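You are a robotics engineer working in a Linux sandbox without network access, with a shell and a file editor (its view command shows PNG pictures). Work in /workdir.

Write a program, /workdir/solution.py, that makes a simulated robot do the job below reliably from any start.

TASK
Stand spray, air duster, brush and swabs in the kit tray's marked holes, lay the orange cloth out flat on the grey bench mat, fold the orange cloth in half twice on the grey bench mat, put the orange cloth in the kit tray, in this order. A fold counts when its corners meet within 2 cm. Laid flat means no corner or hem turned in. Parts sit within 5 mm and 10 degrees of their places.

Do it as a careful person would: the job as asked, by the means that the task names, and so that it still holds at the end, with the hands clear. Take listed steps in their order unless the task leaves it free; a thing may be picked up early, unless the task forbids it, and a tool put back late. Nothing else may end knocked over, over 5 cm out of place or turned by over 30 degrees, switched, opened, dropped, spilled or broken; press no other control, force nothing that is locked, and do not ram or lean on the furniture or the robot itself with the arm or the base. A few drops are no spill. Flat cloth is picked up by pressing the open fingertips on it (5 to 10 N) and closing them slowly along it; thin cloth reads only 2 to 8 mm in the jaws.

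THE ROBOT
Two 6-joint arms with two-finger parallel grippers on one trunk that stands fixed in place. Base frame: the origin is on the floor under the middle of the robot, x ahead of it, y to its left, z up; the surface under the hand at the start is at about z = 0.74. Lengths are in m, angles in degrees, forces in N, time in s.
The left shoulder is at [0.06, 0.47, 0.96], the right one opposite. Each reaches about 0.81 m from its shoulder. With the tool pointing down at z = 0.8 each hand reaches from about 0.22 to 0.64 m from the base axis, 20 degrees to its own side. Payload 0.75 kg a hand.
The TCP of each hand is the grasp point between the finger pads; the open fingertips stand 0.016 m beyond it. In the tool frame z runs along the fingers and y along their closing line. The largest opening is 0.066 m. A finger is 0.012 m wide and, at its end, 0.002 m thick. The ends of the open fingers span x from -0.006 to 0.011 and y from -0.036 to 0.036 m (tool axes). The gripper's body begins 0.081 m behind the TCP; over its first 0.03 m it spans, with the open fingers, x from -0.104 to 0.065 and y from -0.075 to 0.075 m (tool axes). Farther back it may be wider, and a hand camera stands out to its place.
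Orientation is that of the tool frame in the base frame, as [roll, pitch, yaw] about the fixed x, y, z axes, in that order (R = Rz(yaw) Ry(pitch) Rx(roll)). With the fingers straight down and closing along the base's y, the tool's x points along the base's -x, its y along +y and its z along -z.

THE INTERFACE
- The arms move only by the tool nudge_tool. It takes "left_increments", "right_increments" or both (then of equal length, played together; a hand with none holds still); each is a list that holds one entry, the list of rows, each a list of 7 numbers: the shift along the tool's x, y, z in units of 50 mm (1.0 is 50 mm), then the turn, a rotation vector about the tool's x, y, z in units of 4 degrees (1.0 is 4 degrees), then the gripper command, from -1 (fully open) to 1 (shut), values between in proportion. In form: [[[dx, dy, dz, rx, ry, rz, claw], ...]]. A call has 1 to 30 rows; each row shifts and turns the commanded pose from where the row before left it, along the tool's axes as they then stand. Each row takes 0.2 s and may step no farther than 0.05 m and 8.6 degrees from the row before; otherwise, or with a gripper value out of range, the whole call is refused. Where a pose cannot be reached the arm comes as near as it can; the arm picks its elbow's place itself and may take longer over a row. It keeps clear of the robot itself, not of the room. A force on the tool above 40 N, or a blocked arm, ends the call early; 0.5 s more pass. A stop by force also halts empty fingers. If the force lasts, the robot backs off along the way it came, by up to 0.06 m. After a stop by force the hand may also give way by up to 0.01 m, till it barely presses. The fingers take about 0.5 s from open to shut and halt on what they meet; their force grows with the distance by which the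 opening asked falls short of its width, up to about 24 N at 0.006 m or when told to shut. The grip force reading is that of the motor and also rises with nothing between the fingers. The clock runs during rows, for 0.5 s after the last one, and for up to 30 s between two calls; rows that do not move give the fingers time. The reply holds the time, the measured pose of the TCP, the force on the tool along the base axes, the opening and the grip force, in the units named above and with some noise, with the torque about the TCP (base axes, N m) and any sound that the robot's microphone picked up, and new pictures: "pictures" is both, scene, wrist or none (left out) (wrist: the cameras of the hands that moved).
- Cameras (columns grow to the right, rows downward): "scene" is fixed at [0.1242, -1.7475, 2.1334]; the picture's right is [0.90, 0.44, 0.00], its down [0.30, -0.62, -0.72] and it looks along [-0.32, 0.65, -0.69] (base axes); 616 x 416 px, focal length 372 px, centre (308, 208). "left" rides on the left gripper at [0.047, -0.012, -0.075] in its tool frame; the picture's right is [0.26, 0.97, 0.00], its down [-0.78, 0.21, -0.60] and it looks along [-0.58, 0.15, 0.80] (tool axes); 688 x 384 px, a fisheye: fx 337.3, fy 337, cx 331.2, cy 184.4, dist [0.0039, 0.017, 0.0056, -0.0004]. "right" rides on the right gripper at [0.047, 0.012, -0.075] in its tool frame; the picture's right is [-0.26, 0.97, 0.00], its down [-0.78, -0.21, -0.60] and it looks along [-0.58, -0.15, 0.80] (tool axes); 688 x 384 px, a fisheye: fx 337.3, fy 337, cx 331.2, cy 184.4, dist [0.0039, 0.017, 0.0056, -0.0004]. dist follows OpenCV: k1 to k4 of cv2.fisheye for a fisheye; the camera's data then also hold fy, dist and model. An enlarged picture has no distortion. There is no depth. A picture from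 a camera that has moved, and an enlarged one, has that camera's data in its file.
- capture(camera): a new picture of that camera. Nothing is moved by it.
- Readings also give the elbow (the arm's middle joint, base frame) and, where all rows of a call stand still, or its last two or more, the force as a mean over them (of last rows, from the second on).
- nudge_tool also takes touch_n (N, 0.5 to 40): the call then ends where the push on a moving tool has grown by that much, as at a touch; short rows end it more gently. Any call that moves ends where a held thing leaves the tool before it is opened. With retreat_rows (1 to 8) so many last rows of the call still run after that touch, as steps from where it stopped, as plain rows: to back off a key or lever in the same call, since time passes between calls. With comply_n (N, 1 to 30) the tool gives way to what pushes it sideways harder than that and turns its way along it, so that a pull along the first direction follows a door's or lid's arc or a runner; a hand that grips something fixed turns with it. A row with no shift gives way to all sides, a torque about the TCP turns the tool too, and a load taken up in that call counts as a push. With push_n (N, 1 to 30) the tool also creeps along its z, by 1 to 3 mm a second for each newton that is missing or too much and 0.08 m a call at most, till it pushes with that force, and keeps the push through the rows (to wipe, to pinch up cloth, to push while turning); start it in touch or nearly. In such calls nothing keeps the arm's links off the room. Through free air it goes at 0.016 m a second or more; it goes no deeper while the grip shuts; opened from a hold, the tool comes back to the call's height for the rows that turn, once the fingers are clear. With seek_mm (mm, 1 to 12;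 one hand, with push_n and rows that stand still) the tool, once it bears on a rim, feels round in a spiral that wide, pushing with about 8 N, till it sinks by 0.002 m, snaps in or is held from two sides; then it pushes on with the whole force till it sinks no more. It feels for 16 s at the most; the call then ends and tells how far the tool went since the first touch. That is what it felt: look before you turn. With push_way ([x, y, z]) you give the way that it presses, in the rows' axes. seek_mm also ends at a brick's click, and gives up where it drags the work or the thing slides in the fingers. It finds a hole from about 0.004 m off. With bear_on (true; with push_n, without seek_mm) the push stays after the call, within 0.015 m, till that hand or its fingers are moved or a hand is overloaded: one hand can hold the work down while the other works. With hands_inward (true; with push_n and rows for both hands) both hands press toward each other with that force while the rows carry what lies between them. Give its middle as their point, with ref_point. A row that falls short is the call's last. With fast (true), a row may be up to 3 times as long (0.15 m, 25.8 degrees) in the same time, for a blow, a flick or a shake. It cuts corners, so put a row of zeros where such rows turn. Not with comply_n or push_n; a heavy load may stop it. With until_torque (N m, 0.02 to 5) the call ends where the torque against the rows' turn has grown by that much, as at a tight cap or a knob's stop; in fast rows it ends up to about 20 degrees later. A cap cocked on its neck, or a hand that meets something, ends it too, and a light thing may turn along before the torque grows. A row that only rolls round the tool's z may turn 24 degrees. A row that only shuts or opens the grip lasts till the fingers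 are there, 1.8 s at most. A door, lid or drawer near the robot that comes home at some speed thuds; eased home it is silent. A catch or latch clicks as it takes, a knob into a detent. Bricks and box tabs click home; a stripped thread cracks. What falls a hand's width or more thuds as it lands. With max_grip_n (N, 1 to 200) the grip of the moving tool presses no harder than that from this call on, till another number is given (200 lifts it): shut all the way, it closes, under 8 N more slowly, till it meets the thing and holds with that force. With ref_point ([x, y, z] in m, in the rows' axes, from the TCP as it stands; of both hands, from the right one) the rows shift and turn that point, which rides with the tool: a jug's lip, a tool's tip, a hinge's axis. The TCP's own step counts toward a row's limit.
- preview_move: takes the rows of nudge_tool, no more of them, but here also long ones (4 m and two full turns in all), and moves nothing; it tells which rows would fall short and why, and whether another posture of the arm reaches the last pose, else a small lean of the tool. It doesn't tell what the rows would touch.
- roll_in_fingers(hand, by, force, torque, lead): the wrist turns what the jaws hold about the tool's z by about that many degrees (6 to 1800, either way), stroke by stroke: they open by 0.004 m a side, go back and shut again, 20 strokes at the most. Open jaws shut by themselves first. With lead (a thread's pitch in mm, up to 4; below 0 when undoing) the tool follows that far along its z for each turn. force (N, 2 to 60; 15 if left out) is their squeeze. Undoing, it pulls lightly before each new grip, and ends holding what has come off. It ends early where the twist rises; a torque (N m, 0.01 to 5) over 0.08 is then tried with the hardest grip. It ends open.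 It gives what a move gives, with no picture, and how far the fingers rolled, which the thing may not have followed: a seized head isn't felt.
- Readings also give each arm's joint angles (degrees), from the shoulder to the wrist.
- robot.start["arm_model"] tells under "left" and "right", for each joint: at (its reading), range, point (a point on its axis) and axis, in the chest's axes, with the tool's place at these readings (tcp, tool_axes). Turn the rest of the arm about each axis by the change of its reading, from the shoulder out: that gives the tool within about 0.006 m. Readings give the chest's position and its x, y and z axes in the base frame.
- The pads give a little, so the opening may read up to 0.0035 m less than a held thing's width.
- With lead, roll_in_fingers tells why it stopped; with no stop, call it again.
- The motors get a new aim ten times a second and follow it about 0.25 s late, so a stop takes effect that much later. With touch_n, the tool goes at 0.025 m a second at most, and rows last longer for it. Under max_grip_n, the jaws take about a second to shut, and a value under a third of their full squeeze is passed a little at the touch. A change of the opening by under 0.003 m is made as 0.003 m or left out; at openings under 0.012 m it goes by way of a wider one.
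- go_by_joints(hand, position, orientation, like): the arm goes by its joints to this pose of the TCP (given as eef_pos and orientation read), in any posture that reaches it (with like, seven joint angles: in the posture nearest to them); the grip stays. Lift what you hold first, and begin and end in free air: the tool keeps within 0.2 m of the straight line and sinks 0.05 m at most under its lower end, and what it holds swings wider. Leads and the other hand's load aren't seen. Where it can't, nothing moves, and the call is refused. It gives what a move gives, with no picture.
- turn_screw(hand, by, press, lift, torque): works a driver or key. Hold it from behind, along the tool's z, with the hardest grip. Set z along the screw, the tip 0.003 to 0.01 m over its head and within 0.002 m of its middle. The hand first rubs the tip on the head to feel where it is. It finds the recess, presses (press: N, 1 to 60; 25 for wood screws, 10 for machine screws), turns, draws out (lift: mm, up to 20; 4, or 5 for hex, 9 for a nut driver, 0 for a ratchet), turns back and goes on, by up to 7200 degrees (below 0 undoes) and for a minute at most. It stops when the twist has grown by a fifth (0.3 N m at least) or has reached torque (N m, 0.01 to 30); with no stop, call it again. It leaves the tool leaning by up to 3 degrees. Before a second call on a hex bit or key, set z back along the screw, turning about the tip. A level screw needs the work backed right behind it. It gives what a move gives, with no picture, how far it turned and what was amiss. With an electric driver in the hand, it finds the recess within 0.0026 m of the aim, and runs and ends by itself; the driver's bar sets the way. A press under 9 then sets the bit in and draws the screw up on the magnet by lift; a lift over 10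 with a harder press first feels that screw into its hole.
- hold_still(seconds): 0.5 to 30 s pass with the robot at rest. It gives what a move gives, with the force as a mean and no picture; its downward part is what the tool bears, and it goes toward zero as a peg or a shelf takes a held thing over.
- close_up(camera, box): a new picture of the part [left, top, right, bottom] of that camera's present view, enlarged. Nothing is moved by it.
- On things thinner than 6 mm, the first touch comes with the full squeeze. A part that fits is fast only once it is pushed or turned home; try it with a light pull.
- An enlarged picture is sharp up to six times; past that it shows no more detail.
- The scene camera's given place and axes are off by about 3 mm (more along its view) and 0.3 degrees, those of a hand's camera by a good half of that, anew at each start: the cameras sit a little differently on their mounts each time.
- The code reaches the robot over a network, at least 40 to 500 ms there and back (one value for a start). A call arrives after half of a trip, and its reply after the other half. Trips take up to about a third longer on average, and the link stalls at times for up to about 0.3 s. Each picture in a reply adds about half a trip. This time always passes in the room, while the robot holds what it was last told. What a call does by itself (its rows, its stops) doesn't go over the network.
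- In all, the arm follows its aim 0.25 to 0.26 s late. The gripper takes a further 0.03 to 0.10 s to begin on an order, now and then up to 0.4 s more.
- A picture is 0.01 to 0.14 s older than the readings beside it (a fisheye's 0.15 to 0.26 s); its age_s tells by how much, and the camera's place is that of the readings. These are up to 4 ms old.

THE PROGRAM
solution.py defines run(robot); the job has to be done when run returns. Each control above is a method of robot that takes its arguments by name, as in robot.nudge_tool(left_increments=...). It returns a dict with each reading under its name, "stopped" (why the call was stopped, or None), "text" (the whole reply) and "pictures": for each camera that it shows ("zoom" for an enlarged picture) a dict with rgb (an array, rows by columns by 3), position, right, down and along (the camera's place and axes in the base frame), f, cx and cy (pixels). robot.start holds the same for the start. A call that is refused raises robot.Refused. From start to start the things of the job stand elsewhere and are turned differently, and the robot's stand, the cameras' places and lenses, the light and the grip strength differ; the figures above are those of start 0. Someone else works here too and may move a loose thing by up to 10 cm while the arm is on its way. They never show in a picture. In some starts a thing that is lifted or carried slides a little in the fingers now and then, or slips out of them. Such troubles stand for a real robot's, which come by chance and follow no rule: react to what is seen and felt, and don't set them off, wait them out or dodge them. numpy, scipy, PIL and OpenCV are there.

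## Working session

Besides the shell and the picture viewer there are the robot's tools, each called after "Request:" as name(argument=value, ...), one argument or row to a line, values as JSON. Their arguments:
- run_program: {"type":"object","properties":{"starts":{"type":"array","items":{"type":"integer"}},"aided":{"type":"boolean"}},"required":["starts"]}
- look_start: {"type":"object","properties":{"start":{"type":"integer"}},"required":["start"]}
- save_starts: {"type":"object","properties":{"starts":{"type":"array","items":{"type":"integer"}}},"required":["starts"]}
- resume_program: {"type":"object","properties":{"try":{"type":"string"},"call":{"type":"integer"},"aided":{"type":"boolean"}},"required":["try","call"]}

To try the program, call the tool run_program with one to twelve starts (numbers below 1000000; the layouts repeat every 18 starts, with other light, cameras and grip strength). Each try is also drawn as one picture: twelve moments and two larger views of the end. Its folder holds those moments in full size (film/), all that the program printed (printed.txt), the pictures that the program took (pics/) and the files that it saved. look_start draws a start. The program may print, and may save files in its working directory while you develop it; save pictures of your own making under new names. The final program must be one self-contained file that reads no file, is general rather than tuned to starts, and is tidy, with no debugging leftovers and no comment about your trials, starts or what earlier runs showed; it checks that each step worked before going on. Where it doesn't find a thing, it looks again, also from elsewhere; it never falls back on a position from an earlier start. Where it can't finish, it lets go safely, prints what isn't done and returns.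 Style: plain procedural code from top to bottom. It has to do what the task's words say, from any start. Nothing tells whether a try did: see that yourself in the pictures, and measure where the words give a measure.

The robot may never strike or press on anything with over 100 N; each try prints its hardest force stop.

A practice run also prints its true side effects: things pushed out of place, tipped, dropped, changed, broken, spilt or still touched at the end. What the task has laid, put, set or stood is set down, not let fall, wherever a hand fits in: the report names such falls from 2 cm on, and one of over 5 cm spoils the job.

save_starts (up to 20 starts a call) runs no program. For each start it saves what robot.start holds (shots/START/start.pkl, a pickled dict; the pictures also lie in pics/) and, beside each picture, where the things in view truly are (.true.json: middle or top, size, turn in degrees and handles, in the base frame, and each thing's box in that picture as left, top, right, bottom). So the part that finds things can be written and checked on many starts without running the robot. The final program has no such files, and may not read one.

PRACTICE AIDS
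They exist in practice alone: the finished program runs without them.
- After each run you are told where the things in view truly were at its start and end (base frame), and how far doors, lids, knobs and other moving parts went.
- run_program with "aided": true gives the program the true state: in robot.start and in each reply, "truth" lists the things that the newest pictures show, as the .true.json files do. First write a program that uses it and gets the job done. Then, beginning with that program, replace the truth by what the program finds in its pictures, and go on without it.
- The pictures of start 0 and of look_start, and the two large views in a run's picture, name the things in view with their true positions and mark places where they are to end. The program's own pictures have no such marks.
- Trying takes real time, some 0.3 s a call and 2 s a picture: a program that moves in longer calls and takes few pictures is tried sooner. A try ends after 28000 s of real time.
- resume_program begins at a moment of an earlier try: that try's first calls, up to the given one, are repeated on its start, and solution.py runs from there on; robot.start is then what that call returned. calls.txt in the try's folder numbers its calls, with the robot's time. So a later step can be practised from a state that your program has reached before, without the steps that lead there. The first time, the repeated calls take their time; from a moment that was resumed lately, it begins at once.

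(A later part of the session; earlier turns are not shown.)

```bash
cd /workdir && cat dev/src/p60*.py dev/src/p65*.py dev/src/p80*.py
```

```text
# ---------------------------------------------------------------- seeing the cloth

CLOTH = 0.315
CELL = 0.002
OVERVIEW = (40, 0, 630, 60)


def silhouette(views, z):
    """The cloth's outline at a height, anticlockwise and a cell apart, with how far inside it each cell is; or None."""
    reach = np.add(MAT_HALF, 0.1)
    grid = level_grid(world.mat[:2] - reach, world.mat[:2] + reach, z, CELL)
    votes, seen = cloth_votes(views, grid)
    mask = cv2.morphologyEx((votes > 0.7).astype(np.uint8), cv2.MORPH_OPEN, np.ones((3, 3)))
    contours = cv2.findContours(mask, cv2.RETR_EXTERNAL, cv2.CHAIN_APPROX_NONE)[0]
    contour = max(contours, key=cv2.contourArea, default=None)
    if contour is None or cv2.contourArea(contour) * CELL ** 2 < 0.002:
        return None
    mask = cv2.drawContours(np.zeros_like(mask), [contour], -1, 1, -1)
    points = gaussian_filter1d(grid[contour[:, 0, 1], contour[:, 0, 0]], 0.8, axis=0, mode="wrap")
    if np.cross(points, np.roll(points, -1, 0))[:, 2].sum() < 0:
        points = points[::-1]
    lengths = np.cumsum(norm(points - np.roll(points, 1, 0)))
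    outline = np.column_stack([np.interp(np.arange(0, lengths[-1], CELL), lengths, part, period=lengths[-1])
                               for part in (*points.T[:2], np.full(len(points), TABLE))])
    return Bag(outline=outline, origin=grid[0, 0], depth=cv2.distanceTransform(mask, cv2.DIST_L2, 5) * CELL,
               middle=at_height(grid[mask > 0].mean(0), TABLE), cover=mask.sum() * (CELL / CLOTH) ** 2,
               whole=seen[cv2.dilate(mask, np.ones((7, 7))) > 0].all(), z=z)


def depth_in(shape, points):
    return sample(shape.depth, (points - shape.origin)[..., 1::-1] / CELL)


def bends(shape, arm):
    """By how many degrees the outline turns left at each point, between stretches of this length."""
    ahead, behind = (np.roll(shape.outline, -way * round(arm / CELL), 0) - shape.outline for way in (1, -1))
    return np.degrees(np.arctan2(np.cross(ahead, behind)[:, 2], -(ahead * behind).sum(1)))


def squareness(shape):
    """How much each point of the outline is like a corner of the cloth lying flat, from 0 to 1."""
    return np.exp(-sum(((bends(shape, arm) - angle) / 30) ** 2 for arm, angle in ((0.014, 80), (0.04, 87))))


def likely_hems(shape):
    """Stretches of the outline that may be hems, the likeliest first: their two ends and their length."""
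    bend, square, count = bends(shape, 0.018), squareness(shape), len(shape.outline)
    tips = np.flatnonzero((bend > 40) & (bend == maximum_filter1d(bend, 21, mode="wrap")))
    stretches = [(first, last, 0.0) for first, last in permutations(tips, 2)]
    stretches += [(tip - back, tip - back + 100, 0.03) for tip in tips for back in (0, 100)]
    hems = []
    for first, last, doubt in stretches:
        ends = np.array([first, last]) % count
        chord, arc = norm(np.subtract(*shape.outline[ends])), (last - first) % count * CELL
        if 0.1 < chord < CLOTH + 0.03 and arc < CLOTH + 0.07:
            score = chord - 0.7 * (arc - chord) - 3 * max(chord - CLOTH - 0.008, 0) + 0.03 * square[ends].sum() - doubt
            hems.append(Bag(score=score, ends=shape.outline[ends], length=min(arc + 0.015, CLOTH)))
    return sorted(hems, key=lambda hem: -hem.score)


def four_corners(shape):
    """The outline as a quadrangle, from the near right corner on: corners, sides, and how it departs from them."""
    angle = (cv2.minAreaRect(shape.outline[:, :2].astype(np.float32))[2] + 45) % 90 - 45
    indices = [np.argmax(shape.outline @ heading(angle + way)) for way in (225, 315, 45, 135)]
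    corners = shape.outline[indices]
    sides = np.roll(corners, -1, 0) - corners
    bulges = [np.cross(np.roll(shape.outline, -first, 0)[:(last - first) % len(shape.outline) + 1] - corner, unit(side))[:, 2]
              for first, last, corner, side in zip(indices, np.roll(indices, -1), corners, sides)]
    return Bag(corners=corners, turned=angle, sides=norm(sides), diagonals=norm(corners[:2] - corners[2:]),
               bends=maximum_filter1d(bends(shape, 0.016), 5, mode="wrap")[indices],
               dent=-min(map(min, bulges)), bulge=max(map(max, bulges)))


# ---------------------------------------------------------------- handling cloth
# Here a hand's place is that of its fingertips, with the tool's axes.

FINGERTIP = np.array([0.0035, 0, TIP])
WRIST_POINTS = box_points((-0.03, 0.03), (-0.03, 0.03), (-0.23, -0.11))[::3]
ABOVE_ALL = 0.90
PINCH = 0.045


def tip(hand):
    position, axes = pose(hand)
    return position + axes @ FINGERTIP


def tip_pose(point, axes):
    return np.asarray(point, float) - axes @ FINGERTIP, axes


def leaning(hand, point, axes):
    """The pose with the fingertips at a point and the tool leant toward the shoulder no more than reach asks."""
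    hinge = np.cross(unit(at_height(point - SHOULDER[hand], 0)), UP)
    options = []
    for lean in np.radians(sorted(range(-30, 76, 2), key=lambda angle: abs(angle - 0.1))):
        goal = tip_pose(point, turn(hinge * lean) @ axes)
        options.append((ease(hand, *goal), goal))
        if options[-1][0] > 2:
            break
    return max(options, key=lambda option: option[0])[1]


def glide(paths, step=0.035, rest=0):
    """Takes the fingertips of one hand or both through lists of places, leaning the tools as reach asks."""
    last = {hand: (tip(hand), pose(hand)[1]) for hand in paths}
    poses = {hand: [] for hand in paths}
    for goals in zip(*paths.values()):
        goals = {hand: (np.asarray(point, float), axes) for hand, (point, axes) in zip(paths, goals)}
        count = 1 + int(max(max(norm(point - last[hand][0]) / (1.9 * step),
                                norm(tool_angles(hand, axes) - tool_angles(hand, last[hand][1])) / 14)
                            for hand, (point, axes) in goals.items()))
        for hand, goal in goals.items():
            poses[hand] += [leaning(hand, *each) for each in between(hand, last[hand], goal, np.arange(1, count + 1) / count)]
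        last = goals
    for _ in range(4):
        stopped = move(poses, step, rest)
        if not stopped:
            return
        # Cloth that shifts in the jaws ends a call, though it may well be held still.
        if "left the tool" not in stopped:
            break
        done = np.argmin(sum(norm([position - pose(hand)[0] for position, _ in path]) for hand, path in poses.items()))
        poses = {hand: path[done:] for hand, path in poses.items()}
    raise Missed(stopped)


def hands_gap(left, right):
    clouds = [swept(np.vstack([hand_points(0.03)[::2], WRIST_POINTS]), [each])[0] for each in (left, right)]
    return norm(clouds[0][:, None] - clouds[1]).min()


def watching(hand, centre, distance):
    """A place from which the hand's camera has a point in the middle of what the fingers leave free."""
    hinge = np.cross(unit(at_height(centre - SHOULDER[hand], 0) - [0.1, 0, 0]), UP)
    for lean in range(14, 50, 2):
        axes = turn(hinge * np.radians(lean)) @ tool(-10 * SIDE[hand])
        position = centre - axes @ (CAMERA + [0.03, 0, distance])
        if ease(hand, position, axes) > 3:
            break
    return position + axes @ FINGERTIP, axes


def watch(centre, distance, hands=HANDS):
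    """Pictures of a place on the bench from above."""
    paths = {}
    for hand in hands:
        world.jaws[hand] = OPEN
        paths[hand] = [(at_height(tip(hand), max(tip(hand)[2], ABOVE_ALL)), pose(hand)[1]),
                       watching(hand, at_height(centre, TABLE) + [0, 0.045 * SIDE[hand], 0], distance)]
    glide(paths, 0.045, rest=2)
    return [look(hand, OVERVIEW) for hand in hands]


def see_cloth(centre, layers=1, distance=0.47):
    """The cloth's silhouette; where it isn't wholly in view, the hands look from elsewhere too."""
    views = []
    for places in (STOCK_LOOKS, SURVEY[1:5], SECOND_SURVEY):
        DEV.tag = "layers%d" % layers  #DEV
        views += watch(centre, distance)
        DEV.tag = ""  #DEV
        shape = silhouette(views, TABLE + 0.004 * layers)
        if shape is None:
            views += look_round(places)
            shape = silhouette(views, TABLE + 0.004 * layers)
        if shape is not None:
            report(shape)  #DEV
            if shape.whole or places is SECOND_SURVEY:
                return shape
            centre, distance = shape.middle, 0.5
    raise Failed("the orange cloth was not found")


def bear_down(hands, newtons):
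    """Lowers the fingertips until they press with about this force."""
    for _ in range(12):
        rows = {}
        for hand in hands:
            short = newtons - force(hand)[2]
            if short > 0.2 * newtons:
                position, axes = world.command[hand]
                way = UP + 0.5 * unit(at_height(position - SHOULDER[hand], 0)) * (short > 2.5 and force(hand)[2] > 2.5)
                rows[hand] = [(position - way * min(0.004, short * 0.0006), axes, world.jaws[hand])]
        if not rows:
            return
        send(rows)


def hover(goals, z):
    """Brings the fingertips to just over their places, from straight above."""
    paths = {}
    for hand, (point, axes) in goals.items():
        level = max(tip(hand)[2], z + 0.02) if norm((tip(hand) - point)[:2]) < 0.07 else ABOVE_ALL
        paths[hand] = [(at_height(tip(hand), max(tip(hand)[2], level)), pose(hand)[1]),
                       (at_height(point, min(level, ABOVE_ALL)), axes), (at_height(point, min(level, z + 0.05)), axes)]
    glide(paths, 0.04)
    poses = {hand: tip_pose(at_height(point, z), axes) for hand, (point, axes) in goals.items()}
    stopped = move({hand: [(position + 0.008 * UP, axes)] for hand, (position, axes) in poses.items()}, 0.02)
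    if stopped or move({hand: [(position + (position - pose(hand)[0]) * [1, 1, 0], axes)]
                        for hand, (position, axes) in poses.items()}, 0.02):
        raise Missed("the way down to the cloth is blocked")


def shut(hands, push, drift=np.zeros(3)):
    """Shuts the jaws slowly while they press on the cloth; the tool drifts by this much for each metre that they close."""
    for _ in range(4):
        bear_down(hands, push)
        width = max(opening(hand) for hand in hands)
        widths = [*np.arange(width - 0.005, 0.011, -0.005), 0.0]
        if not send({hand: [(world.command[hand][0] + drift * max(width - max(each, 0.012), 0), world.command[hand][1], each)
                            for each in widths] for hand in hands}):
            return


def holds_cloth(hand):
    return 0.0012 < opening(hand) < 0.03


def pinch(goals, width=PINCH, push=9, layers=1):
    """Pinches up the cloth at the given places and lifts it a little."""
    for more in range(3):
        for hand in goals:
            world.jaws[hand] = min(width + 0.007 * more, OPEN)
        hover(goals, TABLE + 0.006 * layers)
        bear_down(goals, push + 2 * more)
        log("down", [(hand, (tip(hand) - at_height(goals[hand][0], TABLE)) * 1000, force(hand)[2]) for hand in goals])  #DEV
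        shut(goals, push + 2 * more)
        glide({hand: [(tip(hand) + 0.025 * UP, axes)] for hand, (_, axes) in goals.items()}, 0.012)
        log("pinched", [opening(hand) for hand in goals])  #DEV
        goals = {hand: goal for hand, goal in goals.items() if not holds_cloth(hand)}
        if not goals:
            return
    raise Missed("the cloth could not be pinched")


def unpinch(hands, width=0.035):
    """Opens the jaws gently and lifts them off the cloth."""
    for hand in hands:
        world.jaws[hand] = max(opening(hand), 0.008)
    set_jaws({hand: width for hand in hands}, rows=round(width / 0.007))
    glide({hand: [(tip(hand) + 0.06 * UP, pose(hand)[1])] for hand in hands}, 0.015)


def drop_cloth():
    """Lowers whatever cloth is still held as far as there is room, and lets go of it."""
    for hand in HANDS:
        if world.jaws[hand] == 0:
            for drop in np.arange(tip(hand)[2] - TABLE - 0.03, 0, -0.02):
                goal = leaning(hand, tip(hand) - drop * UP, pose(hand)[1])
                if ease(hand, *goal) > 0 and route_margin(hand, [pose(hand), goal], hand_points(OPEN), None) > -0.01:
                    move({hand: [goal]}, 0.02)
                    break
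    set_jaws({hand: max(world.jaws[hand], PINCH) for hand in HANDS}, rows=3)


def feasible(hand, poses, width):
    """Whether a hand with this opening can take these poses, clear of everything but the cloth."""
    return (min(ease(hand, position + lift * UP, axes) for position, axes in poses for lift in (0, 0.02)) > 3
            and room(swept(np.vstack([hand_points(width), WRIST_POINTS]), poses)).min() > 0.012)


def pinches(hand, shape, point, hem):
    """Ways to pinch the cloth close to a point of its outline, the best first: those that close across the hem."""
    near = level_grid(point[:2] - 0.06, point[:2] + 0.06, TABLE, CELL).reshape(-1, 3)
    found = []
    for yaw in np.arange(-165, 166, 15) - 45 * SIDE[hand]:
        half = heading(yaw + 90) * PINCH / 2
        fits = near[np.minimum(depth_in(shape, near + half), depth_in(shape, near - half)) > 0.009]
        if not len(fits):
            continue
        centre = fits[np.argmin(norm(fits - point))]
        for pitch in (0, 10, -10, 20, -20, 30, 40):
            goal = tip_pose(centre, tool(yaw, pitch))
            if feasible(hand, [goal], PINCH + 0.01):
                cost = (norm(centre - point) + 0.025 * (heading(yaw + 90) @ unit(hem)) ** 2 + 0.0001 * abs(pitch - 5)
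                        + 0.00008 * max(0, abs(yaw + 45 * SIDE[hand]) - 60))
                found.append(Bag(cost=cost, point=centre, yaw=yaw, axes=goal[1], tips=(centre + half, centre - half)))
                break
    return sorted(found, key=lambda each: each.cost)


def carry_cloth(frame, way, holds, step=0.03, rest=0):
    """Takes both hands along a frame's x, one to each side. A row of the way: x, z, half their span, and pitch."""
    glide({hand: [(to_base(frame, (x, SIDE[hand] * half, z)),
                   turn(UP * frame[2]) @ turn((0, -np.radians(pitch), 0)) @ holds[hand])
                  for x, z, half, pitch in way] for hand in HANDS}, step, rest)
    log("carried", [opening(hand) for hand in HANDS], truth_now())  #DEV


# ---------------------------------------------------------------- the job

def fold_cloth(shape):
    """Lays the cloth out and folds it twice, beginning anew where a fold isn't true. Returns its silhouette."""
    for _ in range(6):
        world.done = len(ITEMS)
        shape = lay_out(shape)
        world.done += 1
        log("FLAT")  #DEV
        try:
            shape = fold_first(shape)
            if folded_once(shape):
                log("FOLDED1")  #DEV
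                shape = fold_second(shape)
                if on_mat(shape) and folded_twice(shape):
                    log("FOLDED2")  #DEV
                    world.done += 1
                    return shape
        except Missed as trouble:
            log("MISSED", trouble)  #DEV
            drop_cloth()
            shape = see_cloth(work_centre())
    raise Failed("the orange cloth could not be folded")


def put_cloth_away():
    world.heap = []
    park(*HANDS)
    shape = draw_into_tray(fold_cloth(see_cloth(work_centre())), heading(225))
    log("END", shape is not None and in_tray(shape), shape is not None and folded_twice(shape))  #DEV
    world.done += 1


def let_go_of_all():
    for hand in list(world.held):
        put_down(hand)
        world.jaws[hand] = OPEN
        move({hand: [pose(hand)]}, rest=3)
    drop_cloth()


def run(robot):
    robot = Spy(robot)  #DEV
    begin(robot)
    steps = ["stand the %s in its hole" % name for name in ITEMS]
    steps += ["lay the cloth out flat", "fold it twice", "put it in the kit tray"]
    try:
        take_stock(calibrate())
        log('calibrated', world.debug, world.mat, world.tray); pickle.dump((world.error, world.mat, world.tray, world.cast), open('cal.pkl', 'wb'))  #DEV
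        for name in ITEMS:
            stand_item(name)
            world.done += 1
        log('ITEMS DONE')  #DEV
        put_cloth_away()
    except (Failed, robot.Refused) as trouble:
        log('FAILED', trouble)  #DEV
        print("Stopped because %s. Not done: %s." % (trouble, "; ".join(steps[world.done:])))
        let_go_of_all()
    park(*HANDS)
```

```bash
cd /workdir && cat dev/src/p10*.py dev/src/p20*.py; cat dev/devtools.py dev/r_cloth.py dev/r_fold2.py
```

```text
"""Stands four cleaning things in the kit tray, spreads the cloth, folds it twice and stows it.

The arms' readings are first calibrated against the mat's edges and the tray's holes; all
places below are in that corrected base frame.
"""
from itertools import combinations, permutations, product
from types import SimpleNamespace as Bag

import cv2
import numpy as np
from scipy.ndimage import gaussian_filter1d, maximum_filter1d
from scipy.optimize import least_squares
from scipy.spatial.transform import Rotation

# ---------------------------------------------------------------- dimensions (m)

HANDS = ("left", "right")
SIDE = {"left": 1, "right": -1}
OTHER = {"left": "right", "right": "left"}
SHOULDER = {hand: np.array([0.06, 0.47 * SIDE[hand], 0.96]) for hand in HANDS}
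UPPER_ARM, FOREARM, HAND_LENGTH = 0.3059, 0.300, 0.1997
JOINT_RANGE = np.array([(-175, 175), (-182, -8.8), (-9, 166), (-175, 175), (-105, 126), (-175, 175)])
TIP = 0.016
OPEN = 0.066
UP = np.array([0.0, 0.0, 1.0])
DOWN = np.diag([-1.0, 1.0, -1.0])

TABLE = 0.74
MAT_HALF = (0.3411, 0.3718)
TRAY_HALF = (0.155, 0.111)
RACK_TOP = TABLE + 0.0344
RACK_X = (0.072, 0.1517)
RACK_HALF_WIDTH = 0.1075
TRAY_FLOOR = TABLE + 0.004
BASIN_X, BASIN_HALF = -0.04, (0.11, 0.106)
HOLE_X = 0.1163
HOLES = {"spray": (0.0787, 0.0161), "air duster": (0.0228, 0.0196),
         "brush": (-0.0314, 0.0095), "swabs": (-0.0795, 0.0130)}
PLATFORM_FRONT, PLATFORM_Z = 0.185, (0.79, 0.848)

# Each item is a cylinder with a coloured band and a cap; its colour goes up to "dyed", and it is
# gripped at "grip" over its foot.
ITEMS = {"spray": Bag(radius=0.0153, band=(0.0135, 0.0689), dyed=0.068, cap=0.009, height=0.110, grip=0.060),
         "air duster": Bag(radius=0.0188, band=(0.0055, 0.0912), dyed=0.091, cap=0.012, height=0.124, grip=0.074),
         "brush": Bag(radius=0.0088, band=(0.0005, 0.0649), dyed=0.064, cap=0.009, height=0.097, grip=0.059),
         "swabs": Bag(radius=0.0122, band=(0.007, 0.0649), dyed=0.086, cap=0.013, height=0.086, grip=0.062)}

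# Colours: direction in the plane of blueness and greenness, how narrow it is, and the least strength.
COLOURS = {"spray": (-1, 2.5, 0.15), "air duster": (200, 4.0, 0.15), "brush": (88, 2.0, 0.33),
           "swabs": (287, 2.0, 0.11), "cloth": (177, 2.2, 0.22)}
# Close to, an item also mirrors the cloth, so its colour is taken less narrowly.
HELD_COLOURS = {"spray": (-1, 1.2, 0.15), "air duster": (200, 4.0, 0.15), "brush": (98, 0.7, 0.33),
                "swabs": (275, 0.7, 0.14)}

# Spread of an arm's reading errors: six joint zeros, the shift and lean of its foot, and the
# shift and turn of its camera on the mount.
ERROR_SPREAD = np.r_[np.radians([0.8, 0.8, 0.8, 3, 3, 3]), [0.012] * 3, [0.006] * 2,
                     [0.0018] * 3, [0.003] * 3]
JOINT_PLAY = np.radians(0.07)

world = Bag()


class Failed(Exception):
    """A step of the job can't be done."""


class Missed(Failed):
    """One go at a step came to nothing; after a new look it can be tried again."""


# ---------------------------------------------------------------- geometry

def unit(vector):
    vector = np.asarray(vector, float)
    return vector / np.maximum(np.linalg.norm(vector, axis=-1, keepdims=True), 1e-12)


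def norm(vector):
    return np.linalg.norm(vector, axis=-1)


def turn(rotation_vector):
    return cv2.Rodrigues(np.array(rotation_vector, float))[0]


def turn_between(first, second):
    """Rotation vector, in base axes, that takes one orientation to the other."""
    return Rotation.from_matrix(second @ first.T).as_rotvec()


def tilt_to(axis):
    """The least rotation that takes the vertical to an axis."""
    return turn(unit(np.cross(UP, axis)) * np.arccos(np.clip(axis[2], -1, 1)))


def heading(degrees):
    return np.array([np.cos(np.radians(degrees)), np.sin(np.radians(degrees)), 0.0])


def bearing(vector):
    return np.degrees(np.arctan2(vector[1], vector[0]))


def at_height(point, z):
    return np.array([point[0], point[1], z])


def tool(yaw=0.0, pitch=0.0, roll=0.0):
    """Fingers down, the camera looking toward yaw; pitch swings the tips that way, roll to its left."""
    return Rotation.from_euler("xyz", [roll, -pitch, yaw], degrees=True).as_matrix() @ DOWN


def tool_angles(hand, axes):
    """Yaw, pitch and roll of the tool, the yaw within the range of the hand's wrist."""
    roll, pitch, yaw = Rotation.from_matrix(axes @ DOWN).as_euler("xyz", degrees=True)
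    middle = -45 * SIDE[hand]
    return np.array([(yaw - middle + 180) % 360 - 180 + middle, -pitch, roll])


def between(hand, first, second, shares):
    """Poses on the straight way from one pose to another."""
    start, end = tool_angles(hand, first[1]), tool_angles(hand, second[1])
    return [(first[0] + share * (second[0] - first[0]), tool(*(start + share * (end - start)))) for share in shares]


def to_base(frame, points):
    """Points given in a frame (x, y, turn about the vertical), in base coordinates."""
    return np.asarray(points, float) @ turn(UP * frame[2]).T + [frame[0], frame[1], 0]


def to_frame(frame, points):
    return (np.asarray(points, float) - [frame[0], frame[1], 0]) @ turn(UP * frame[2])


# ---------------------------------------------------------------- the arms' kinematics

def posture(hand, position, axes):
    """Joint angles, joint axes and points on them that bring the tool to a pose, elbow up."""
    shoulder = SHOULDER[hand]
    wrist = position - HAND_LENGTH * axes[:, 2]
    span = wrist - shoulder
    reach = norm(span)
    out = unit(at_height(span, 0))
    across = np.array([-out[1], out[0], 0])
    bend = (UPPER_ARM ** 2 + reach ** 2 - FOREARM ** 2) / (2 * UPPER_ARM * reach)
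    rise = np.arctan2(span[2], span @ out) + np.arccos(np.clip(bend, -1, 1))
    elbow = shoulder + UPPER_ARM * (np.cos(rise) * out + np.sin(rise) * UP)
    forearm = unit(wrist - elbow)
    hinge = unit(np.cross(forearm, axes[:, 2]))
    angles = np.degrees([
        np.arctan2(out[1], out[0]), -rise, rise - np.arctan2(forearm[2], forearm @ out),
        np.arctan2(np.cross(across, hinge) @ forearm, across @ hinge),
        np.arccos(np.clip(forearm @ axes[:, 2], -1, 1)),
        np.arctan2(np.cross(hinge, axes[:, 1]) @ axes[:, 2], hinge @ axes[:, 1])])
    return Bag(angles=angles, reach=reach, elbow=elbow, wrist=wrist,
               axes=np.array([UP, across, across, forearm, hinge, axes[:, 2]]),
               points=np.array([shoulder, shoulder, elbow, wrist, wrist, wrist]))


def correction(hand, arm, play=0.0):
    """Rotation and shift that take what is read in a posture to where it truly is."""
    error = world.error[hand]
    rotation = turn([error[9], error[10], 0])
    shift = SHOULDER[hand] - rotation @ SHOULDER[hand] + error[6:9]
    for axis, point, angle in zip(arm.axes, arm.points, error[:6] + play):
        step = turn(axis * angle)
        shift = shift + rotation @ (point - step @ point)
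        rotation = rotation @ step
    return rotation, shift


def true_pose(hand, position, axes):
    rotation, shift = correction(hand, posture(hand, position, axes))
    return rotation @ position + shift, rotation @ axes


def motor_pose(hand, position, axes):
    """The pose to ask for so that the tool truly gets to this one."""
    asked = position, axes
    for _ in range(3):
        rotation, shift = correction(hand, posture(hand, *asked))
        asked = rotation.T @ (position - shift), rotation.T @ axes
    return asked


def ease(hand, position, axes):
    """How far a pose is from the arm's limits, in degrees of joint travel; below 0 it is out of reach."""
    arm = posture(hand, np.asarray(position, float), axes)
    if arm.reach > UPPER_ARM + FOREARM:
        return -20 - 1000 * (arm.reach - UPPER_ARM - FOREARM)
    room = np.minimum(arm.angles - JOINT_RANGE[:, 0], JOINT_RANGE[:, 1] - arm.angles)
    return min(room[1], (room[[0, 3, 4, 5]] - 6).min(), (arm.angles[2] - 20) / 2, arm.angles[4] - 15)


# ---------------------------------------------------------------- moving

def reading(hand):
    axes = Rotation.from_euler("xyz", world.reply[hand + "_orientation"], degrees=True).as_matrix()
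    return np.array(world.reply[hand + "_eef_pos"], float), axes


def pose(hand):
    return true_pose(hand, *reading(hand))


def opening(hand):
    return world.reply[hand + "_width"]


def force(hand):
    return np.array(world.reply.get(hand + "_mean force", world.reply[hand + "_wrist_force"]), float)


def claw(width):
    return float(np.clip(1 - 2 * width / OPEN, -1, 1))


def send(rows, **options):
    """Plays rows of (position, axes, opening) in motor terms. Returns why it stopped, or None."""
    for first in range(0, len(next(iter(rows.values()))), 30):
        increments = {}
        for hand, poses in rows.items():
            steps = []
            for position, axes, width in poses[first:first + 30]:
                last_position, last_axes = world.command[hand]
                shift = last_axes.T @ (position - last_position) / 0.05
                twist = Rotation.from_matrix(last_axes.T @ axes).as_rotvec(degrees=True) / 4
                steps.append([*map(float, shift), *map(float, twist), claw(width)])
                world.command[hand], world.jaws[hand] = (position, axes), width
            increments[hand + "_increments"] = [steps]
        world.reply = world.robot.nudge_tool(**increments, **options)
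        stopped = world.reply["stopped"]
        if stopped or "out of reach" in world.reply["text"]:
            for hand in rows:
                world.command[hand] = reading(hand)
                if not stopped:
                    recommand(hand, *reading(hand))
            return stopped or "out of reach"
    return None


def recommand(hand, position, axes):
    """Makes the commanded pose known again by asking for a pose close by as a whole."""
    try:
        world.reply = world.robot.go_by_joints(
            hand=hand, position=position.tolist(), like=list(world.reply[hand + "_joint angles"]),
            orientation=Rotation.from_matrix(axes).as_euler("xyz", degrees=True).tolist())
        world.command[hand] = reading(hand) if world.reply["stopped"] else (position, axes)
    except world.robot.Refused:
        world.command[hand] = reading(hand)


def move(paths, step=0.035, rest=0, **options):
    """Takes one hand or both through lists of true poses, leg by leg together, in straight lines."""
    rows = {hand: [] for hand in paths}
    last = dict(world.command)
    for leg in range(max(len(path) for path in paths.values())):
        goals = {hand: path[min(leg, len(path) - 1)] for hand, path in paths.items()}
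        goals = {hand: motor_pose(hand, np.asarray(goal[0], float), goal[1]) for hand, goal in goals.items()}
        count = 1
        for hand, goal in goals.items():
            yaw, pitch, roll = abs(tool_angles(hand, goal[1]) - tool_angles(hand, last[hand][1]))
            count = max(count, int(np.ceil(norm(goal[0] - last[hand][0]) / step)),
                        int(np.ceil((np.hypot(yaw, pitch) + roll) / min(8.0, 3 + 150 * step))))
        for hand, goal in goals.items():
            rows[hand] += [(*row, world.jaws[hand])
                           for row in between(hand, last[hand], goal, np.arange(1, count + 1) / count)]
        last.update(goals)
    return send({hand: poses + poses[-1:] * rest for hand, poses in rows.items()}, **options)


def settle(goals, within=0.001, tries=4):
    """Takes up the joints' friction until the hands are at their goals."""
    for _ in range(tries):
        rows = {}
        for hand, (position, axes) in goals.items():
            wanted, now = motor_pose(hand, np.asarray(position, float), axes), reading(hand)
            shift, twist = wanted[0] - now[0], turn_between(now[1], wanted[1])
            if norm(shift) > within or norm(twist) > 10 * within:
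                shift *= min(1, 0.02 / norm(shift))
                twist *= min(1, 0.05 / max(norm(twist), 1e-9))
                position, axes = world.command[hand]
                rows[hand] = [(position + shift, turn(twist) @ axes, world.jaws[hand])]
        if not rows or send(rows):
            return


def press(hand, newtons, widths, **options):
    """Presses straight down while the jaws go through these openings. Call rise() afterwards."""
    down = [float(part) for part in pose(hand)[1].T @ -UP]
    stopped = send({hand: [(*world.command[hand], width) for width in widths]}, push_n=newtons, push_way=down, **options)
    if not stopped:
        world.command[hand] = reading(hand)[0] - 0.002 * newtons * UP, world.command[hand][1]
    return stopped


def rise(hand, goal, step=0.015):
    """Moves off after pressing, which leaves the commanded pose unknown, and makes it known again."""
    stopped = move({hand: [goal]}, step)
    position, axes = motor_pose(hand, *goal)
    if not stopped and norm(position - reading(hand)[0]) < 0.04:
        recommand(hand, position, axes)
    return stopped


def set_jaws(widths, rows=1, rest=0, **options):
    """Opens or shuts the jaws of one hand or both over some rows."""
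    return send({hand: [(*world.command[hand], value) for value in
                        [*np.linspace(world.jaws[hand], width, rows + 1)[1:], *[width] * rest]]
                 for hand, width in widths.items()}, **options)



# ================================================================ DEV TOOLS
import os, pickle, time
np.set_printoptions(suppress=True, linewidth=200, precision=4)
DEV = Bag(cap=8, log=None, truth={}, calls=0, scene=None, looks=[], start=None)


def log(*items):
    if DEV.log is None:
        DEV.log = open('log.txt', 'w')
    now = getattr(world, 'reply', {}).get('time_s', 0)
    print('[%d %.0f]' % (DEV.calls, now), *[np.round(x, 4).tolist() if isinstance(x, np.ndarray) else round(float(x), 4) if isinstance(x, (float, np.floating)) else x for x in items], file=DEV.log, flush=True)


class Spy:
    def __init__(self, robot):
        self.inner, self.start, self.Refused = robot, robot.start, robot.Refused
        self.note(robot.start)
        if 'truth' in robot.start and 'kit tray' not in DEV.truth:
            self.note(robot.capture(camera='scene'))
        DEV.start = int(os.getcwd().rsplit('start', 1)[1].split('_')[0]) if 'start' in os.getcwd() else -1
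        DEV.scene = robot.start.get('pictures', {}).get('scene')
        if DEV.scene is None:
            DEV.scene = robot.capture(camera='scene')['pictures']['scene']

    def note(self, reply):
        for thing in reply.get('truth', []):
            DEV.truth['basin' if thing['name'] == 'kit tray' and 'top' in thing else thing['name']] = thing

    def __getattr__(self, name):
        def call(**kw):
            reply = getattr(self.inner, name)(**kw)
            DEV.calls += 1
            self.note(reply)
            if reply.get('stopped'):
                log('STOP', reply['stopped'])
            if name in ('nudge_tool', 'go_by_joints'):
                extra = [l for l in reply['text'].split('\n') if not l.startswith(('left_', 'right_', 'time_s', 'chest', 'stopped', 'truth', 'stops so far')) and 'joints allow' not in l]
                if extra: log('TEXT', ' | '.join(extra)[:400])
            if name == 'close_up':
                picture = reply['pictures']['zoom']
                state = {k: getattr(world, k, None) for k in ('error', 'mat', 'tray', 'filled', 'cast', 'places', 'held')}
                os.makedirs('looks', exist_ok=True)
                with open('looks/%04d_%s.pkl' % (DEV.calls, kw['camera']), 'wb') as f:
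                    pickle.dump(dict(camera=kw['camera'], picture={k: v for k, v in picture.items() if k != 'rgb'},
                                     png=cv2.imencode('.png', np.asarray(picture['rgb'])[..., ::-1], [cv2.IMWRITE_PNG_COMPRESSION, 1])[1],
                                     reply={k: v for k, v in world.reply.items() if k not in ('pictures', 'text', 'truth')},
                                     state=state, truth=dict(DEV.truth), tag=getattr(DEV, 'tag', '')), f)
            return reply
        return call


def gauge():
    if not hasattr(DEV, 'gauge') or getattr(DEV, 'offline', False):
        DEV.gauge = (world.tray[0], world.tray[1], world.mat[2]), at_height(DEV.truth['kit tray']['centre'], 0) - [0, 0.0012, 0]
    return DEV.gauge


def mine(points):
    """True base-frame points in my calibrated frame."""
    return to_base(gauge()[0], np.asarray(points, float) - gauge()[1])


def theirs(points):
    return to_frame(gauge()[0], points) + gauge()[1]


def film(centre=(0.42, 0.0, 0.88), half=0.28, tag=''):
    s = DEV.scene
    d = np.array(centre) - s['position']; z = d @ s['along']
    u, v = s['cx'] + s['f'] * (d @ s['right']) / z, s['cy'] + s['f'] * (d @ s['down']) / z
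    w = s['f'] * half / z
    DEV.tag = tag
    world.robot.close_up(camera='scene', box=[float(max(0, u - w * 1.48)), float(max(0, v - w)), float(min(616, u + w * 1.48)), float(min(416, v + w))])
    DEV.tag = ''
    t = DEV.truth.get('orange cloth')
    if t and world.tray is not None:
        log(tag, 'cloth', np.round(mine(t['own_corners']), 3), t['lies_open'], t['top_z'])


def cached_calibration():
    name = '/workdir/dev/cache/%d.pkl' % DEV.start
    if os.path.exists(name):
        world.error, world.mat, world.tray, world.cast = pickle.load(open(name, 'rb'))
        return None
    views = calibrate()
    log('calibrated', world.debug, world.mat, world.tray)
    pickle.dump((world.error, world.mat, world.tray, world.cast), open('cal.pkl', 'wb'))
    return views


def resumed(robot):
    begin(Spy(robot))
    cached_calibration()
    for hand in HANDS:
        world.jaws[hand] = opening(hand) if opening(hand) > 0.012 else 0.0
        recommand(hand, *reading(hand))


def truth_now():
    t = DEV.truth.get('orange cloth')
    return (np.round(mine(t['own_corners']) * 1000).astype(int).tolist(), t['lies_open'], t['top_z']) if t else None


def report(shape):
    if shape is None: return log('REPORT none')
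    q = four_corners(shape); t = DEV.truth.get('orange cloth'); mm = lambda v: np.round(np.asarray(v) * 1000).astype(int).tolist()
    log('SEEN cover %.2f' % shape.cover, 'mid', mm(shape.middle[:2]), 'sides', mm(q.sides), 'diag', mm(q.diagonals), 'bends', q.bends.round().astype(int), 'dent', mm(q.dent), 'bulge', mm(q.bulge), 'turn %.0f' % q.turned, '' if shape.whole else 'PART')
    if t:
        c = mine(t['own_corners'])
        log('  TRUE', t['lies_open'], 'top', t['top_z'], 'sides', mm(norm((c - np.roll(c, -1, 0))[:, :2])), 'diag', mm(norm((c[:2] - c[2:])[:, :2])), mm(c), 'SPREAD %d' % mm(norm(c[:, None, :2] - c[:, :2]).max()) if t['lies_open'] < 0.36 else '')


def stock():
    world.filled = set(ITEMS)
    world.places = {name: (hole_point(name, TRAY_FLOOR), UP) for name in ITEMS}
def run(robot):
    resumed(robot)
    stock()
    try:
        put_cloth_away()
    except Failed as e:
        print('FAILED', e); log('FAILED', e)
def run(robot):
    resumed(robot)
    stock()
    try:
        shape = see_cloth((0.42, 0.06), 2)
        shape = fold_second(shape)
        log('folded_twice', folded_twice(shape))
    except Failed as e:
        print('FAILED', e); log('FAILED', e)
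```

```bash
cd /workdir && cat dev/lg.py dev/looks.py dev/shp.py dev/off.py dev/build.py; sed -n 1,120p dev/src/p30_look.py
```

```text
import sys,re
# lg.py run [skip-regex] [from] [n]
skip=sys.argv[2] if len(sys.argv)>2 else 'stock|aim'
a=int(sys.argv[3]) if len(sys.argv)>3 else 0; n=int(sys.argv[4]) if len(sys.argv)>4 else 80
out=[]
for l in open('/workdir/runs/%s/log.txt'%sys.argv[1]):
    m=re.match(r'\[(\d+) ',l)
    if m and int(m.group(1))<a or re.search(skip,l): continue
    out.append(re.sub(r'(\d*[1-9]\d*\.\d)\d+(?=[,\]])',r'\1',re.sub(r'(0\.\d\d\d)\d+',r'\1',l.rstrip())).replace(', ',' ')[:220])
print('\n'.join(out[:n]))
# looks.py run cols size calls...   montage of saved looks
import sys, glob, pickle, cv2, numpy as np
cols,size=int(sys.argv[1]),int(sys.argv[2]); ims=[]; run=None
for a in sys.argv[3:]:
    if 'start' in a: run=a; continue
    fs=sorted(glob.glob('/workdir/runs/%s/looks/*.pkl'%run))
    if '-' in a:
        lo,hi=a.split(':')[0].split('-'); cam=a.split(':')[1] if ':' in a else ''
        fs=[f for f in fs if int(lo)<=int(f.split('/')[-1][:4])<=int(hi) and cam in f.split('/')[-1]]
    else: fs=[f for f in fs if int(f.split('/')[-1][:4])==int(a)]
    for f in fs:
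        d=pickle.load(open(f,'rb')); im=cv2.imdecode(d['png'],1)
        if im.shape[1]>im.shape[0]:
            c=(im.shape[1]-im.shape[0])//2; im=im[:,c:c+im.shape[0]]
        im=cv2.resize(im,(size,size),interpolation=cv2.INTER_AREA)
        cv2.putText(im,'%s %s %s'%(run.split('start')[1],f.split('/')[-1][:6],d.get('tag','')),(4,16),0,0.5,(0,255,255),1,cv2.LINE_AA); ims.append(im)
ims+=[np.zeros_like(ims[0])]*(-len(ims)%cols)
cv2.imwrite('/workdir/pics/m.png',np.vstack([np.hstack(ims[i:i+cols]) for i in range(0,len(ims),cols)]))
"""python3 dev/shp.py cols RUN[:lo-hi] ... -> plan views of the watch looks with outline, hems, truth"""
import sys; sys.path.insert(0,'/workdir/dev')
from off import *
def draw(V, label, z=TABLE+0.004, size=380):
    shape=silhouette(V,z)
    if shape is None: print(label,'no cloth'); return np.zeros((size,size,3),np.uint8)
    m=shape.middle; lo=m[:2]-0.22; hi=m[:2]+0.2195
    grid=level_grid(lo,hi,z,0.001)
    im=sample(V[0].raw.astype(np.float32),project(V[0],grid))[...,::-1].astype(np.uint8)
    im=np.ascontiguousarray(im[::-1,::-1])
    px=lambda p:(int(round(439-(p[1]-lo[1])*1000)),int(round(439-(p[0]-lo[0])*1000)))
    cv2.polylines(im,[np.array([px(p) for p in shape.outline])],True,(0,200,0),1)
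    H=likely_hems(shape)
    for k,h in enumerate(H[:2]): cv2.line(im,px(h.ends[0]),px(h.ends[1]),[(0,0,255),(255,0,255)][k],2-k)
    t=DEV.truth.get('orange cloth'); q=four_corners(shape)
    if t:
        c=mine(t['own_corners'])
        for k,p in enumerate(c): cv2.circle(im,px(p),2,(255,0,0),-1); cv2.putText(im,str(k),px(p),0,0.6,(255,0,0),2)
    print(label,'cover %.2f'%shape.cover,'true',t and t['lies_open'],'whole',shape.whole,'hems',[(round(h.score,3),round(h.length,3)) for h in H[:2]] if not VERB else '',*([(q.sides*1000).round().astype(int),(q.diagonals*1000).round().astype(int),q.bends.round().astype(int),'dent %.0f bulge %.0f'%(q.dent*1000,q.bulge*1000)] if VERB else []))
    cv2.putText(im,label,(4,16),0,0.55,(0,0,255),2)
    return cv2.resize(im,(size,size),interpolation=cv2.INTER_AREA)
VERB='v' in sys.argv
if __name__=='__main__':
    ims=[]
    for r in [a for a in sys.argv[2:] if a!='v']:
        r,_,rng=r.partition(':'); lo_,hi_=map(int,(rng or '0-99999').split('-'))
        if hasattr(DEV,'gauge'): del DEV.gauge
        F=hand_looks(r)
        for a,b in zip(F,F[1:]):
            n=int(os.path.basename(a)[:4])
            if 'left' in a and 'right' in b and int(os.path.basename(b)[:4])-n==1 and lo_<=n<=hi_:
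                d=pickle.load(open(a,'rb'))
                if d['tag'] and d['reply']['left_eef_pos'][2]>0.93:
                    V=[load_view(a),load_view(b)]
                    ims.append(draw(V,'%s s%s %d %s'%(r[:3],r.split('start')[1],n,d['tag'])))
    mont(ims,'/workdir/pics/m.png',int(sys.argv[1]))
import os, sys, glob, pickle
os.system('cd /workdir && python3 dev/build.py dev/lib.py')
sys.path.insert(0, '/workdir/dev')
from lib import *
import lib
from mont import mont
DEV.offline = True
def raw(f):
    d = pickle.load(open(f, 'rb')); d['picture']['rgb'] = cv2.imdecode(d['png'], 1)[..., ::-1].copy(); return d
def load_view(f, state=None):
    d = raw(f)
    st = d['state']
    if state is not None: st = dict(st, error=state[0], mat=state[1], tray=state[2])
    if st.get('cast') is None: st.pop('cast', 0)
    for k, v in st.items(): setattr(world, k, v)
    world.reply = d['reply']; DEV.truth = d['truth']
    v = make_view(d['camera'], d['picture']); v.name = os.path.basename(f)[:-4]; v.raw = d['picture']['rgb']; v.tag = d['tag']
    return v
def hand_looks(run):
    return [f for f in sorted(glob.glob('/workdir/runs/%s/looks/*.pkl' % run)) if 'scene' not in f]
def survey_views(run):
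    st = pickle.load(open('/workdir/runs/%s/cal.pkl' % run, 'rb'))
    V = [load_view(f, st) for f in hand_looks(run)[:14]]
    world.cast = {hand: np.median([mat_colour(view) for view in V if view.hand == hand], 0) for hand in HANDS}
    return V
def bgr(v): return np.ascontiguousarray(v.raw[..., ::-1])
def dots(im, v, P, col=(0, 0, 255), r=1):
    for u in project(v, np.asarray(P).reshape(-1, 3)):
        if abs(u).max() < 5000: cv2.circle(im, (int(round(u[0] * 16)), int(round(u[1] * 16))), int(r * 16), col, -1, cv2.LINE_AA, 4)
TRUE = {'spray': 'screen spray bottle', 'air duster': 'air duster can', 'brush': 'keyboard brush', 'swabs': 'swab tube'}
import sys, glob, os
# build.py out [final] extra_files...
out=sys.argv[1]; final='final' in sys.argv
extra=[a for a in sys.argv[2:] if a!='final']
txt=''.join(open(f).read() for f in sorted(glob.glob('/workdir/dev/src/p*.py')))
if final:
    txt=''.join(l for l in txt.splitlines(True) if '#DEV' not in l).rstrip()+'\n'
else:
    txt+=open('/workdir/dev/devtools.py').read()
txt+=''.join('\n'+open(f).read() for f in extra)
compile(txt,out,'exec')
open(out,'w').write(txt)
# ---------------------------------------------------------------- pictures

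# Corners of a finger in the tool's axes; y counts outward from its pad.
FINGER = np.array([(x, y, z) for xs, ys, z in (((-0.002, 0.009), (0, 0.003), TIP), ((-0.03, 0.034), (0, 0.03), -0.047))
                   for x in xs for y in ys])
WIDE, NEAR = (50, 0, 620, 100), (150, 0, 520, 60)


def look(hand, box=WIDE):
    """An enlarged picture from a hand's camera, with the camera's true place."""
    picture = world.robot.close_up(camera=hand, box=[float(edge) for edge in box])["pictures"]["zoom"]
    return make_view(hand, picture)


def make_view(hand, picture):
    left, _, right = np.linalg.svd(np.column_stack([picture["right"], picture["down"], picture["along"]]))
    view = Bag(hand=hand, f=picture["f"], centre=np.array([picture["cx"], picture["cy"]]) - 0.5,
               read=(np.array(picture["position"], float), left @ right), tool=reading(hand),
               arm=posture(hand, *reading(hand)), play=np.zeros(6), marks=[], tints={})
    view.rgb = cv2.GaussianBlur(np.asarray(picture["rgb"], np.float32), (0, 0), 0.7)
    logs = np.log(view.rgb + 12)
    view.grey, view.light = view.rgb.mean(2), logs.mean(2)
    view.blueness = logs[..., 2] - logs[..., 0]
    view.greenness = logs[..., 1] - (logs[..., 0] + logs[..., 2]) / 2
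    fingers = np.zeros(view.grey.shape, np.uint8)
    view.position, view.axes = view.read
    for side in (-1, 1):
        corners = view.tool[0] + ((FINGER + [0, opening(hand) / 2, 0]) * [1, side, 1]) @ view.tool[1].T
        cv2.fillConvexPoly(fingers, cv2.convexHull(np.round(project(view, corners)).astype(np.int32)), 1)
    view.clear = (cv2.distanceTransform(1 - fingers, cv2.DIST_L2, 3) > 0.035 * view.f).astype(np.float32)
    place_view(view)
    return view


def place_view(view):
    rotation, shift = correction(view.hand, view.arm, view.play)
    error, (position, axes) = world.error[view.hand], view.read
    view.position = rotation @ (position + axes @ error[11:14]) + shift
    view.axes = rotation @ axes @ turn(error[14:17])


def project(view, points):
    """Pixels of points; those behind the camera land far outside the picture."""
    seen = (np.asarray(points, float) - view.position) @ view.axes
    return np.clip(view.f * seen[..., :2] / np.maximum(seen[..., 2:], 1e-4) + view.centre, -3e4, 3e4)


def camera_rays(view, pixels):
    pixels = np.asarray(pixels, float)
    return np.concatenate([(pixels - view.centre) / view.f, np.ones(pixels.shape[:-1] + (1,))], -1)


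def on_level(view, pixels, z):
    """Where the pixels' rays meet the height z."""
    rays = camera_rays(view, pixels) @ view.axes.T
    return view.position + rays * ((z - view.position[2]) / np.minimum(rays[..., 2], -1e-3))[..., None]


def sample(layer, pixels):
    """A picture layer's values at pixels, 0 outside it."""
    flat = np.asarray(pixels, np.float32).reshape(-1, 2)
    padded = np.pad(flat, ((0, -len(flat) % 1000), (0, 0))).reshape(-1, 1000, 2)
    values = cv2.remap(layer, padded, None, cv2.INTER_LINEAR)
    return values.reshape(-1, *layer.shape[2:])[:len(flat)].reshape(pixels.shape[:-1] + layer.shape[2:])


def level_grid(low, high, z, cell):
    """Points of a level grid; its rows run with x and its columns with y."""
    x, y = np.meshgrid(np.arange(low[0], high[0], cell), np.arange(low[1], high[1], cell), indexing="ij")
    return np.stack([x, y, np.full(x.shape, z)], -1)


def mat_colour(view):
    """Brightness, blueness and greenness of the mat: the commonest light, dull colour on the bench."""
    frame, half = (world.mat, 0.3) if world.mat is not None else ((0.5, -0.03, 0), 0.22)
    pixels = project(view, to_base(frame, level_grid((-half, -half), (half, half), TABLE, 0.005)))
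    values = np.stack([sample(layer, pixels) for layer in (view.grey, view.blueness, view.greenness)], -1)
    usable = (sample(view.clear, pixels) > 0.99) & (abs(values[..., 1]) < 0.45) & (abs(values[..., 2]) < 0.15)
    if usable.sum() < 30:
        return np.array([np.percentile(view.grey, 75), 0.1, 0.0])
    values = values[usable]
    return np.median(values[values[:, 0] > 0.7 * np.percentile(values[:, 0], 85)], 0)


def tint(view, name, colours=COLOURS):
    """How strongly each pixel has a thing's colour; it counts as that colour from 1 on."""
    if name not in view.tints:
        angle, narrow, least = colours[name]
        x, y, _ = heading(angle).astype(np.float32)
        blue, green = view.blueness - world.cast[view.hand][1], view.greenness - world.cast[view.hand][2]
        view.tints[name] = ((x * blue + y * green - narrow * abs(x * green - y * blue)) / least).astype(np.float32)
    return view.tints[name]


def profiles(view, points, normals, reach, width, tangents=None):
    """Pixels on short lines across an edge at its points, and the pixels per metre across it."""
    pixels = project(view, points)
    tangents = np.cross(UP, normals) if tangents is None else tangents
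    along = unit(project(view, points + 1e-3 * tangents) - pixels)
    across = along[:, ::-1] * [-1, 1]
    scale = ((project(view, points + 1e-3 * normals) - pixels) * across).sum(1) * 1e3
    across *= np.where(scale < 0, -1, 1)[:, None]
    offsets, sideways = np.arange(-reach - 5, reach + 5.1, 0.5), np.arange(-width, width + 0.1)
    grid = (pixels[:, None, None] + offsets[:, None, None] * across[:, None, None]
            + sideways[:, None] * along[:, None, None])
    return grid, abs(scale)


def peaks(response, grid, least):
    """Which profiles have a clear peak, and its pixel on each."""
    rows = np.arange(len(response))
    index = response[:, 10:-10].argmax(1) + 10
    before, top, after = (response[rows, index + step] for step in (-1, 0, 1))
    good = (top > least) & (before > 0) & (after > 0) & (top >= before) & (top >= after)
    share = np.clip(0.5 * (before - after) / (before - 2 * top + after - 1e-9), -0.5, 0.5)
    middle = grid[:, :, grid.shape[2] // 2]
    return good, middle[rows, index] + share[:, None] * (middle[rows, index + 1] - middle[rows, index])


def slope(values, sigma=1.4):
```

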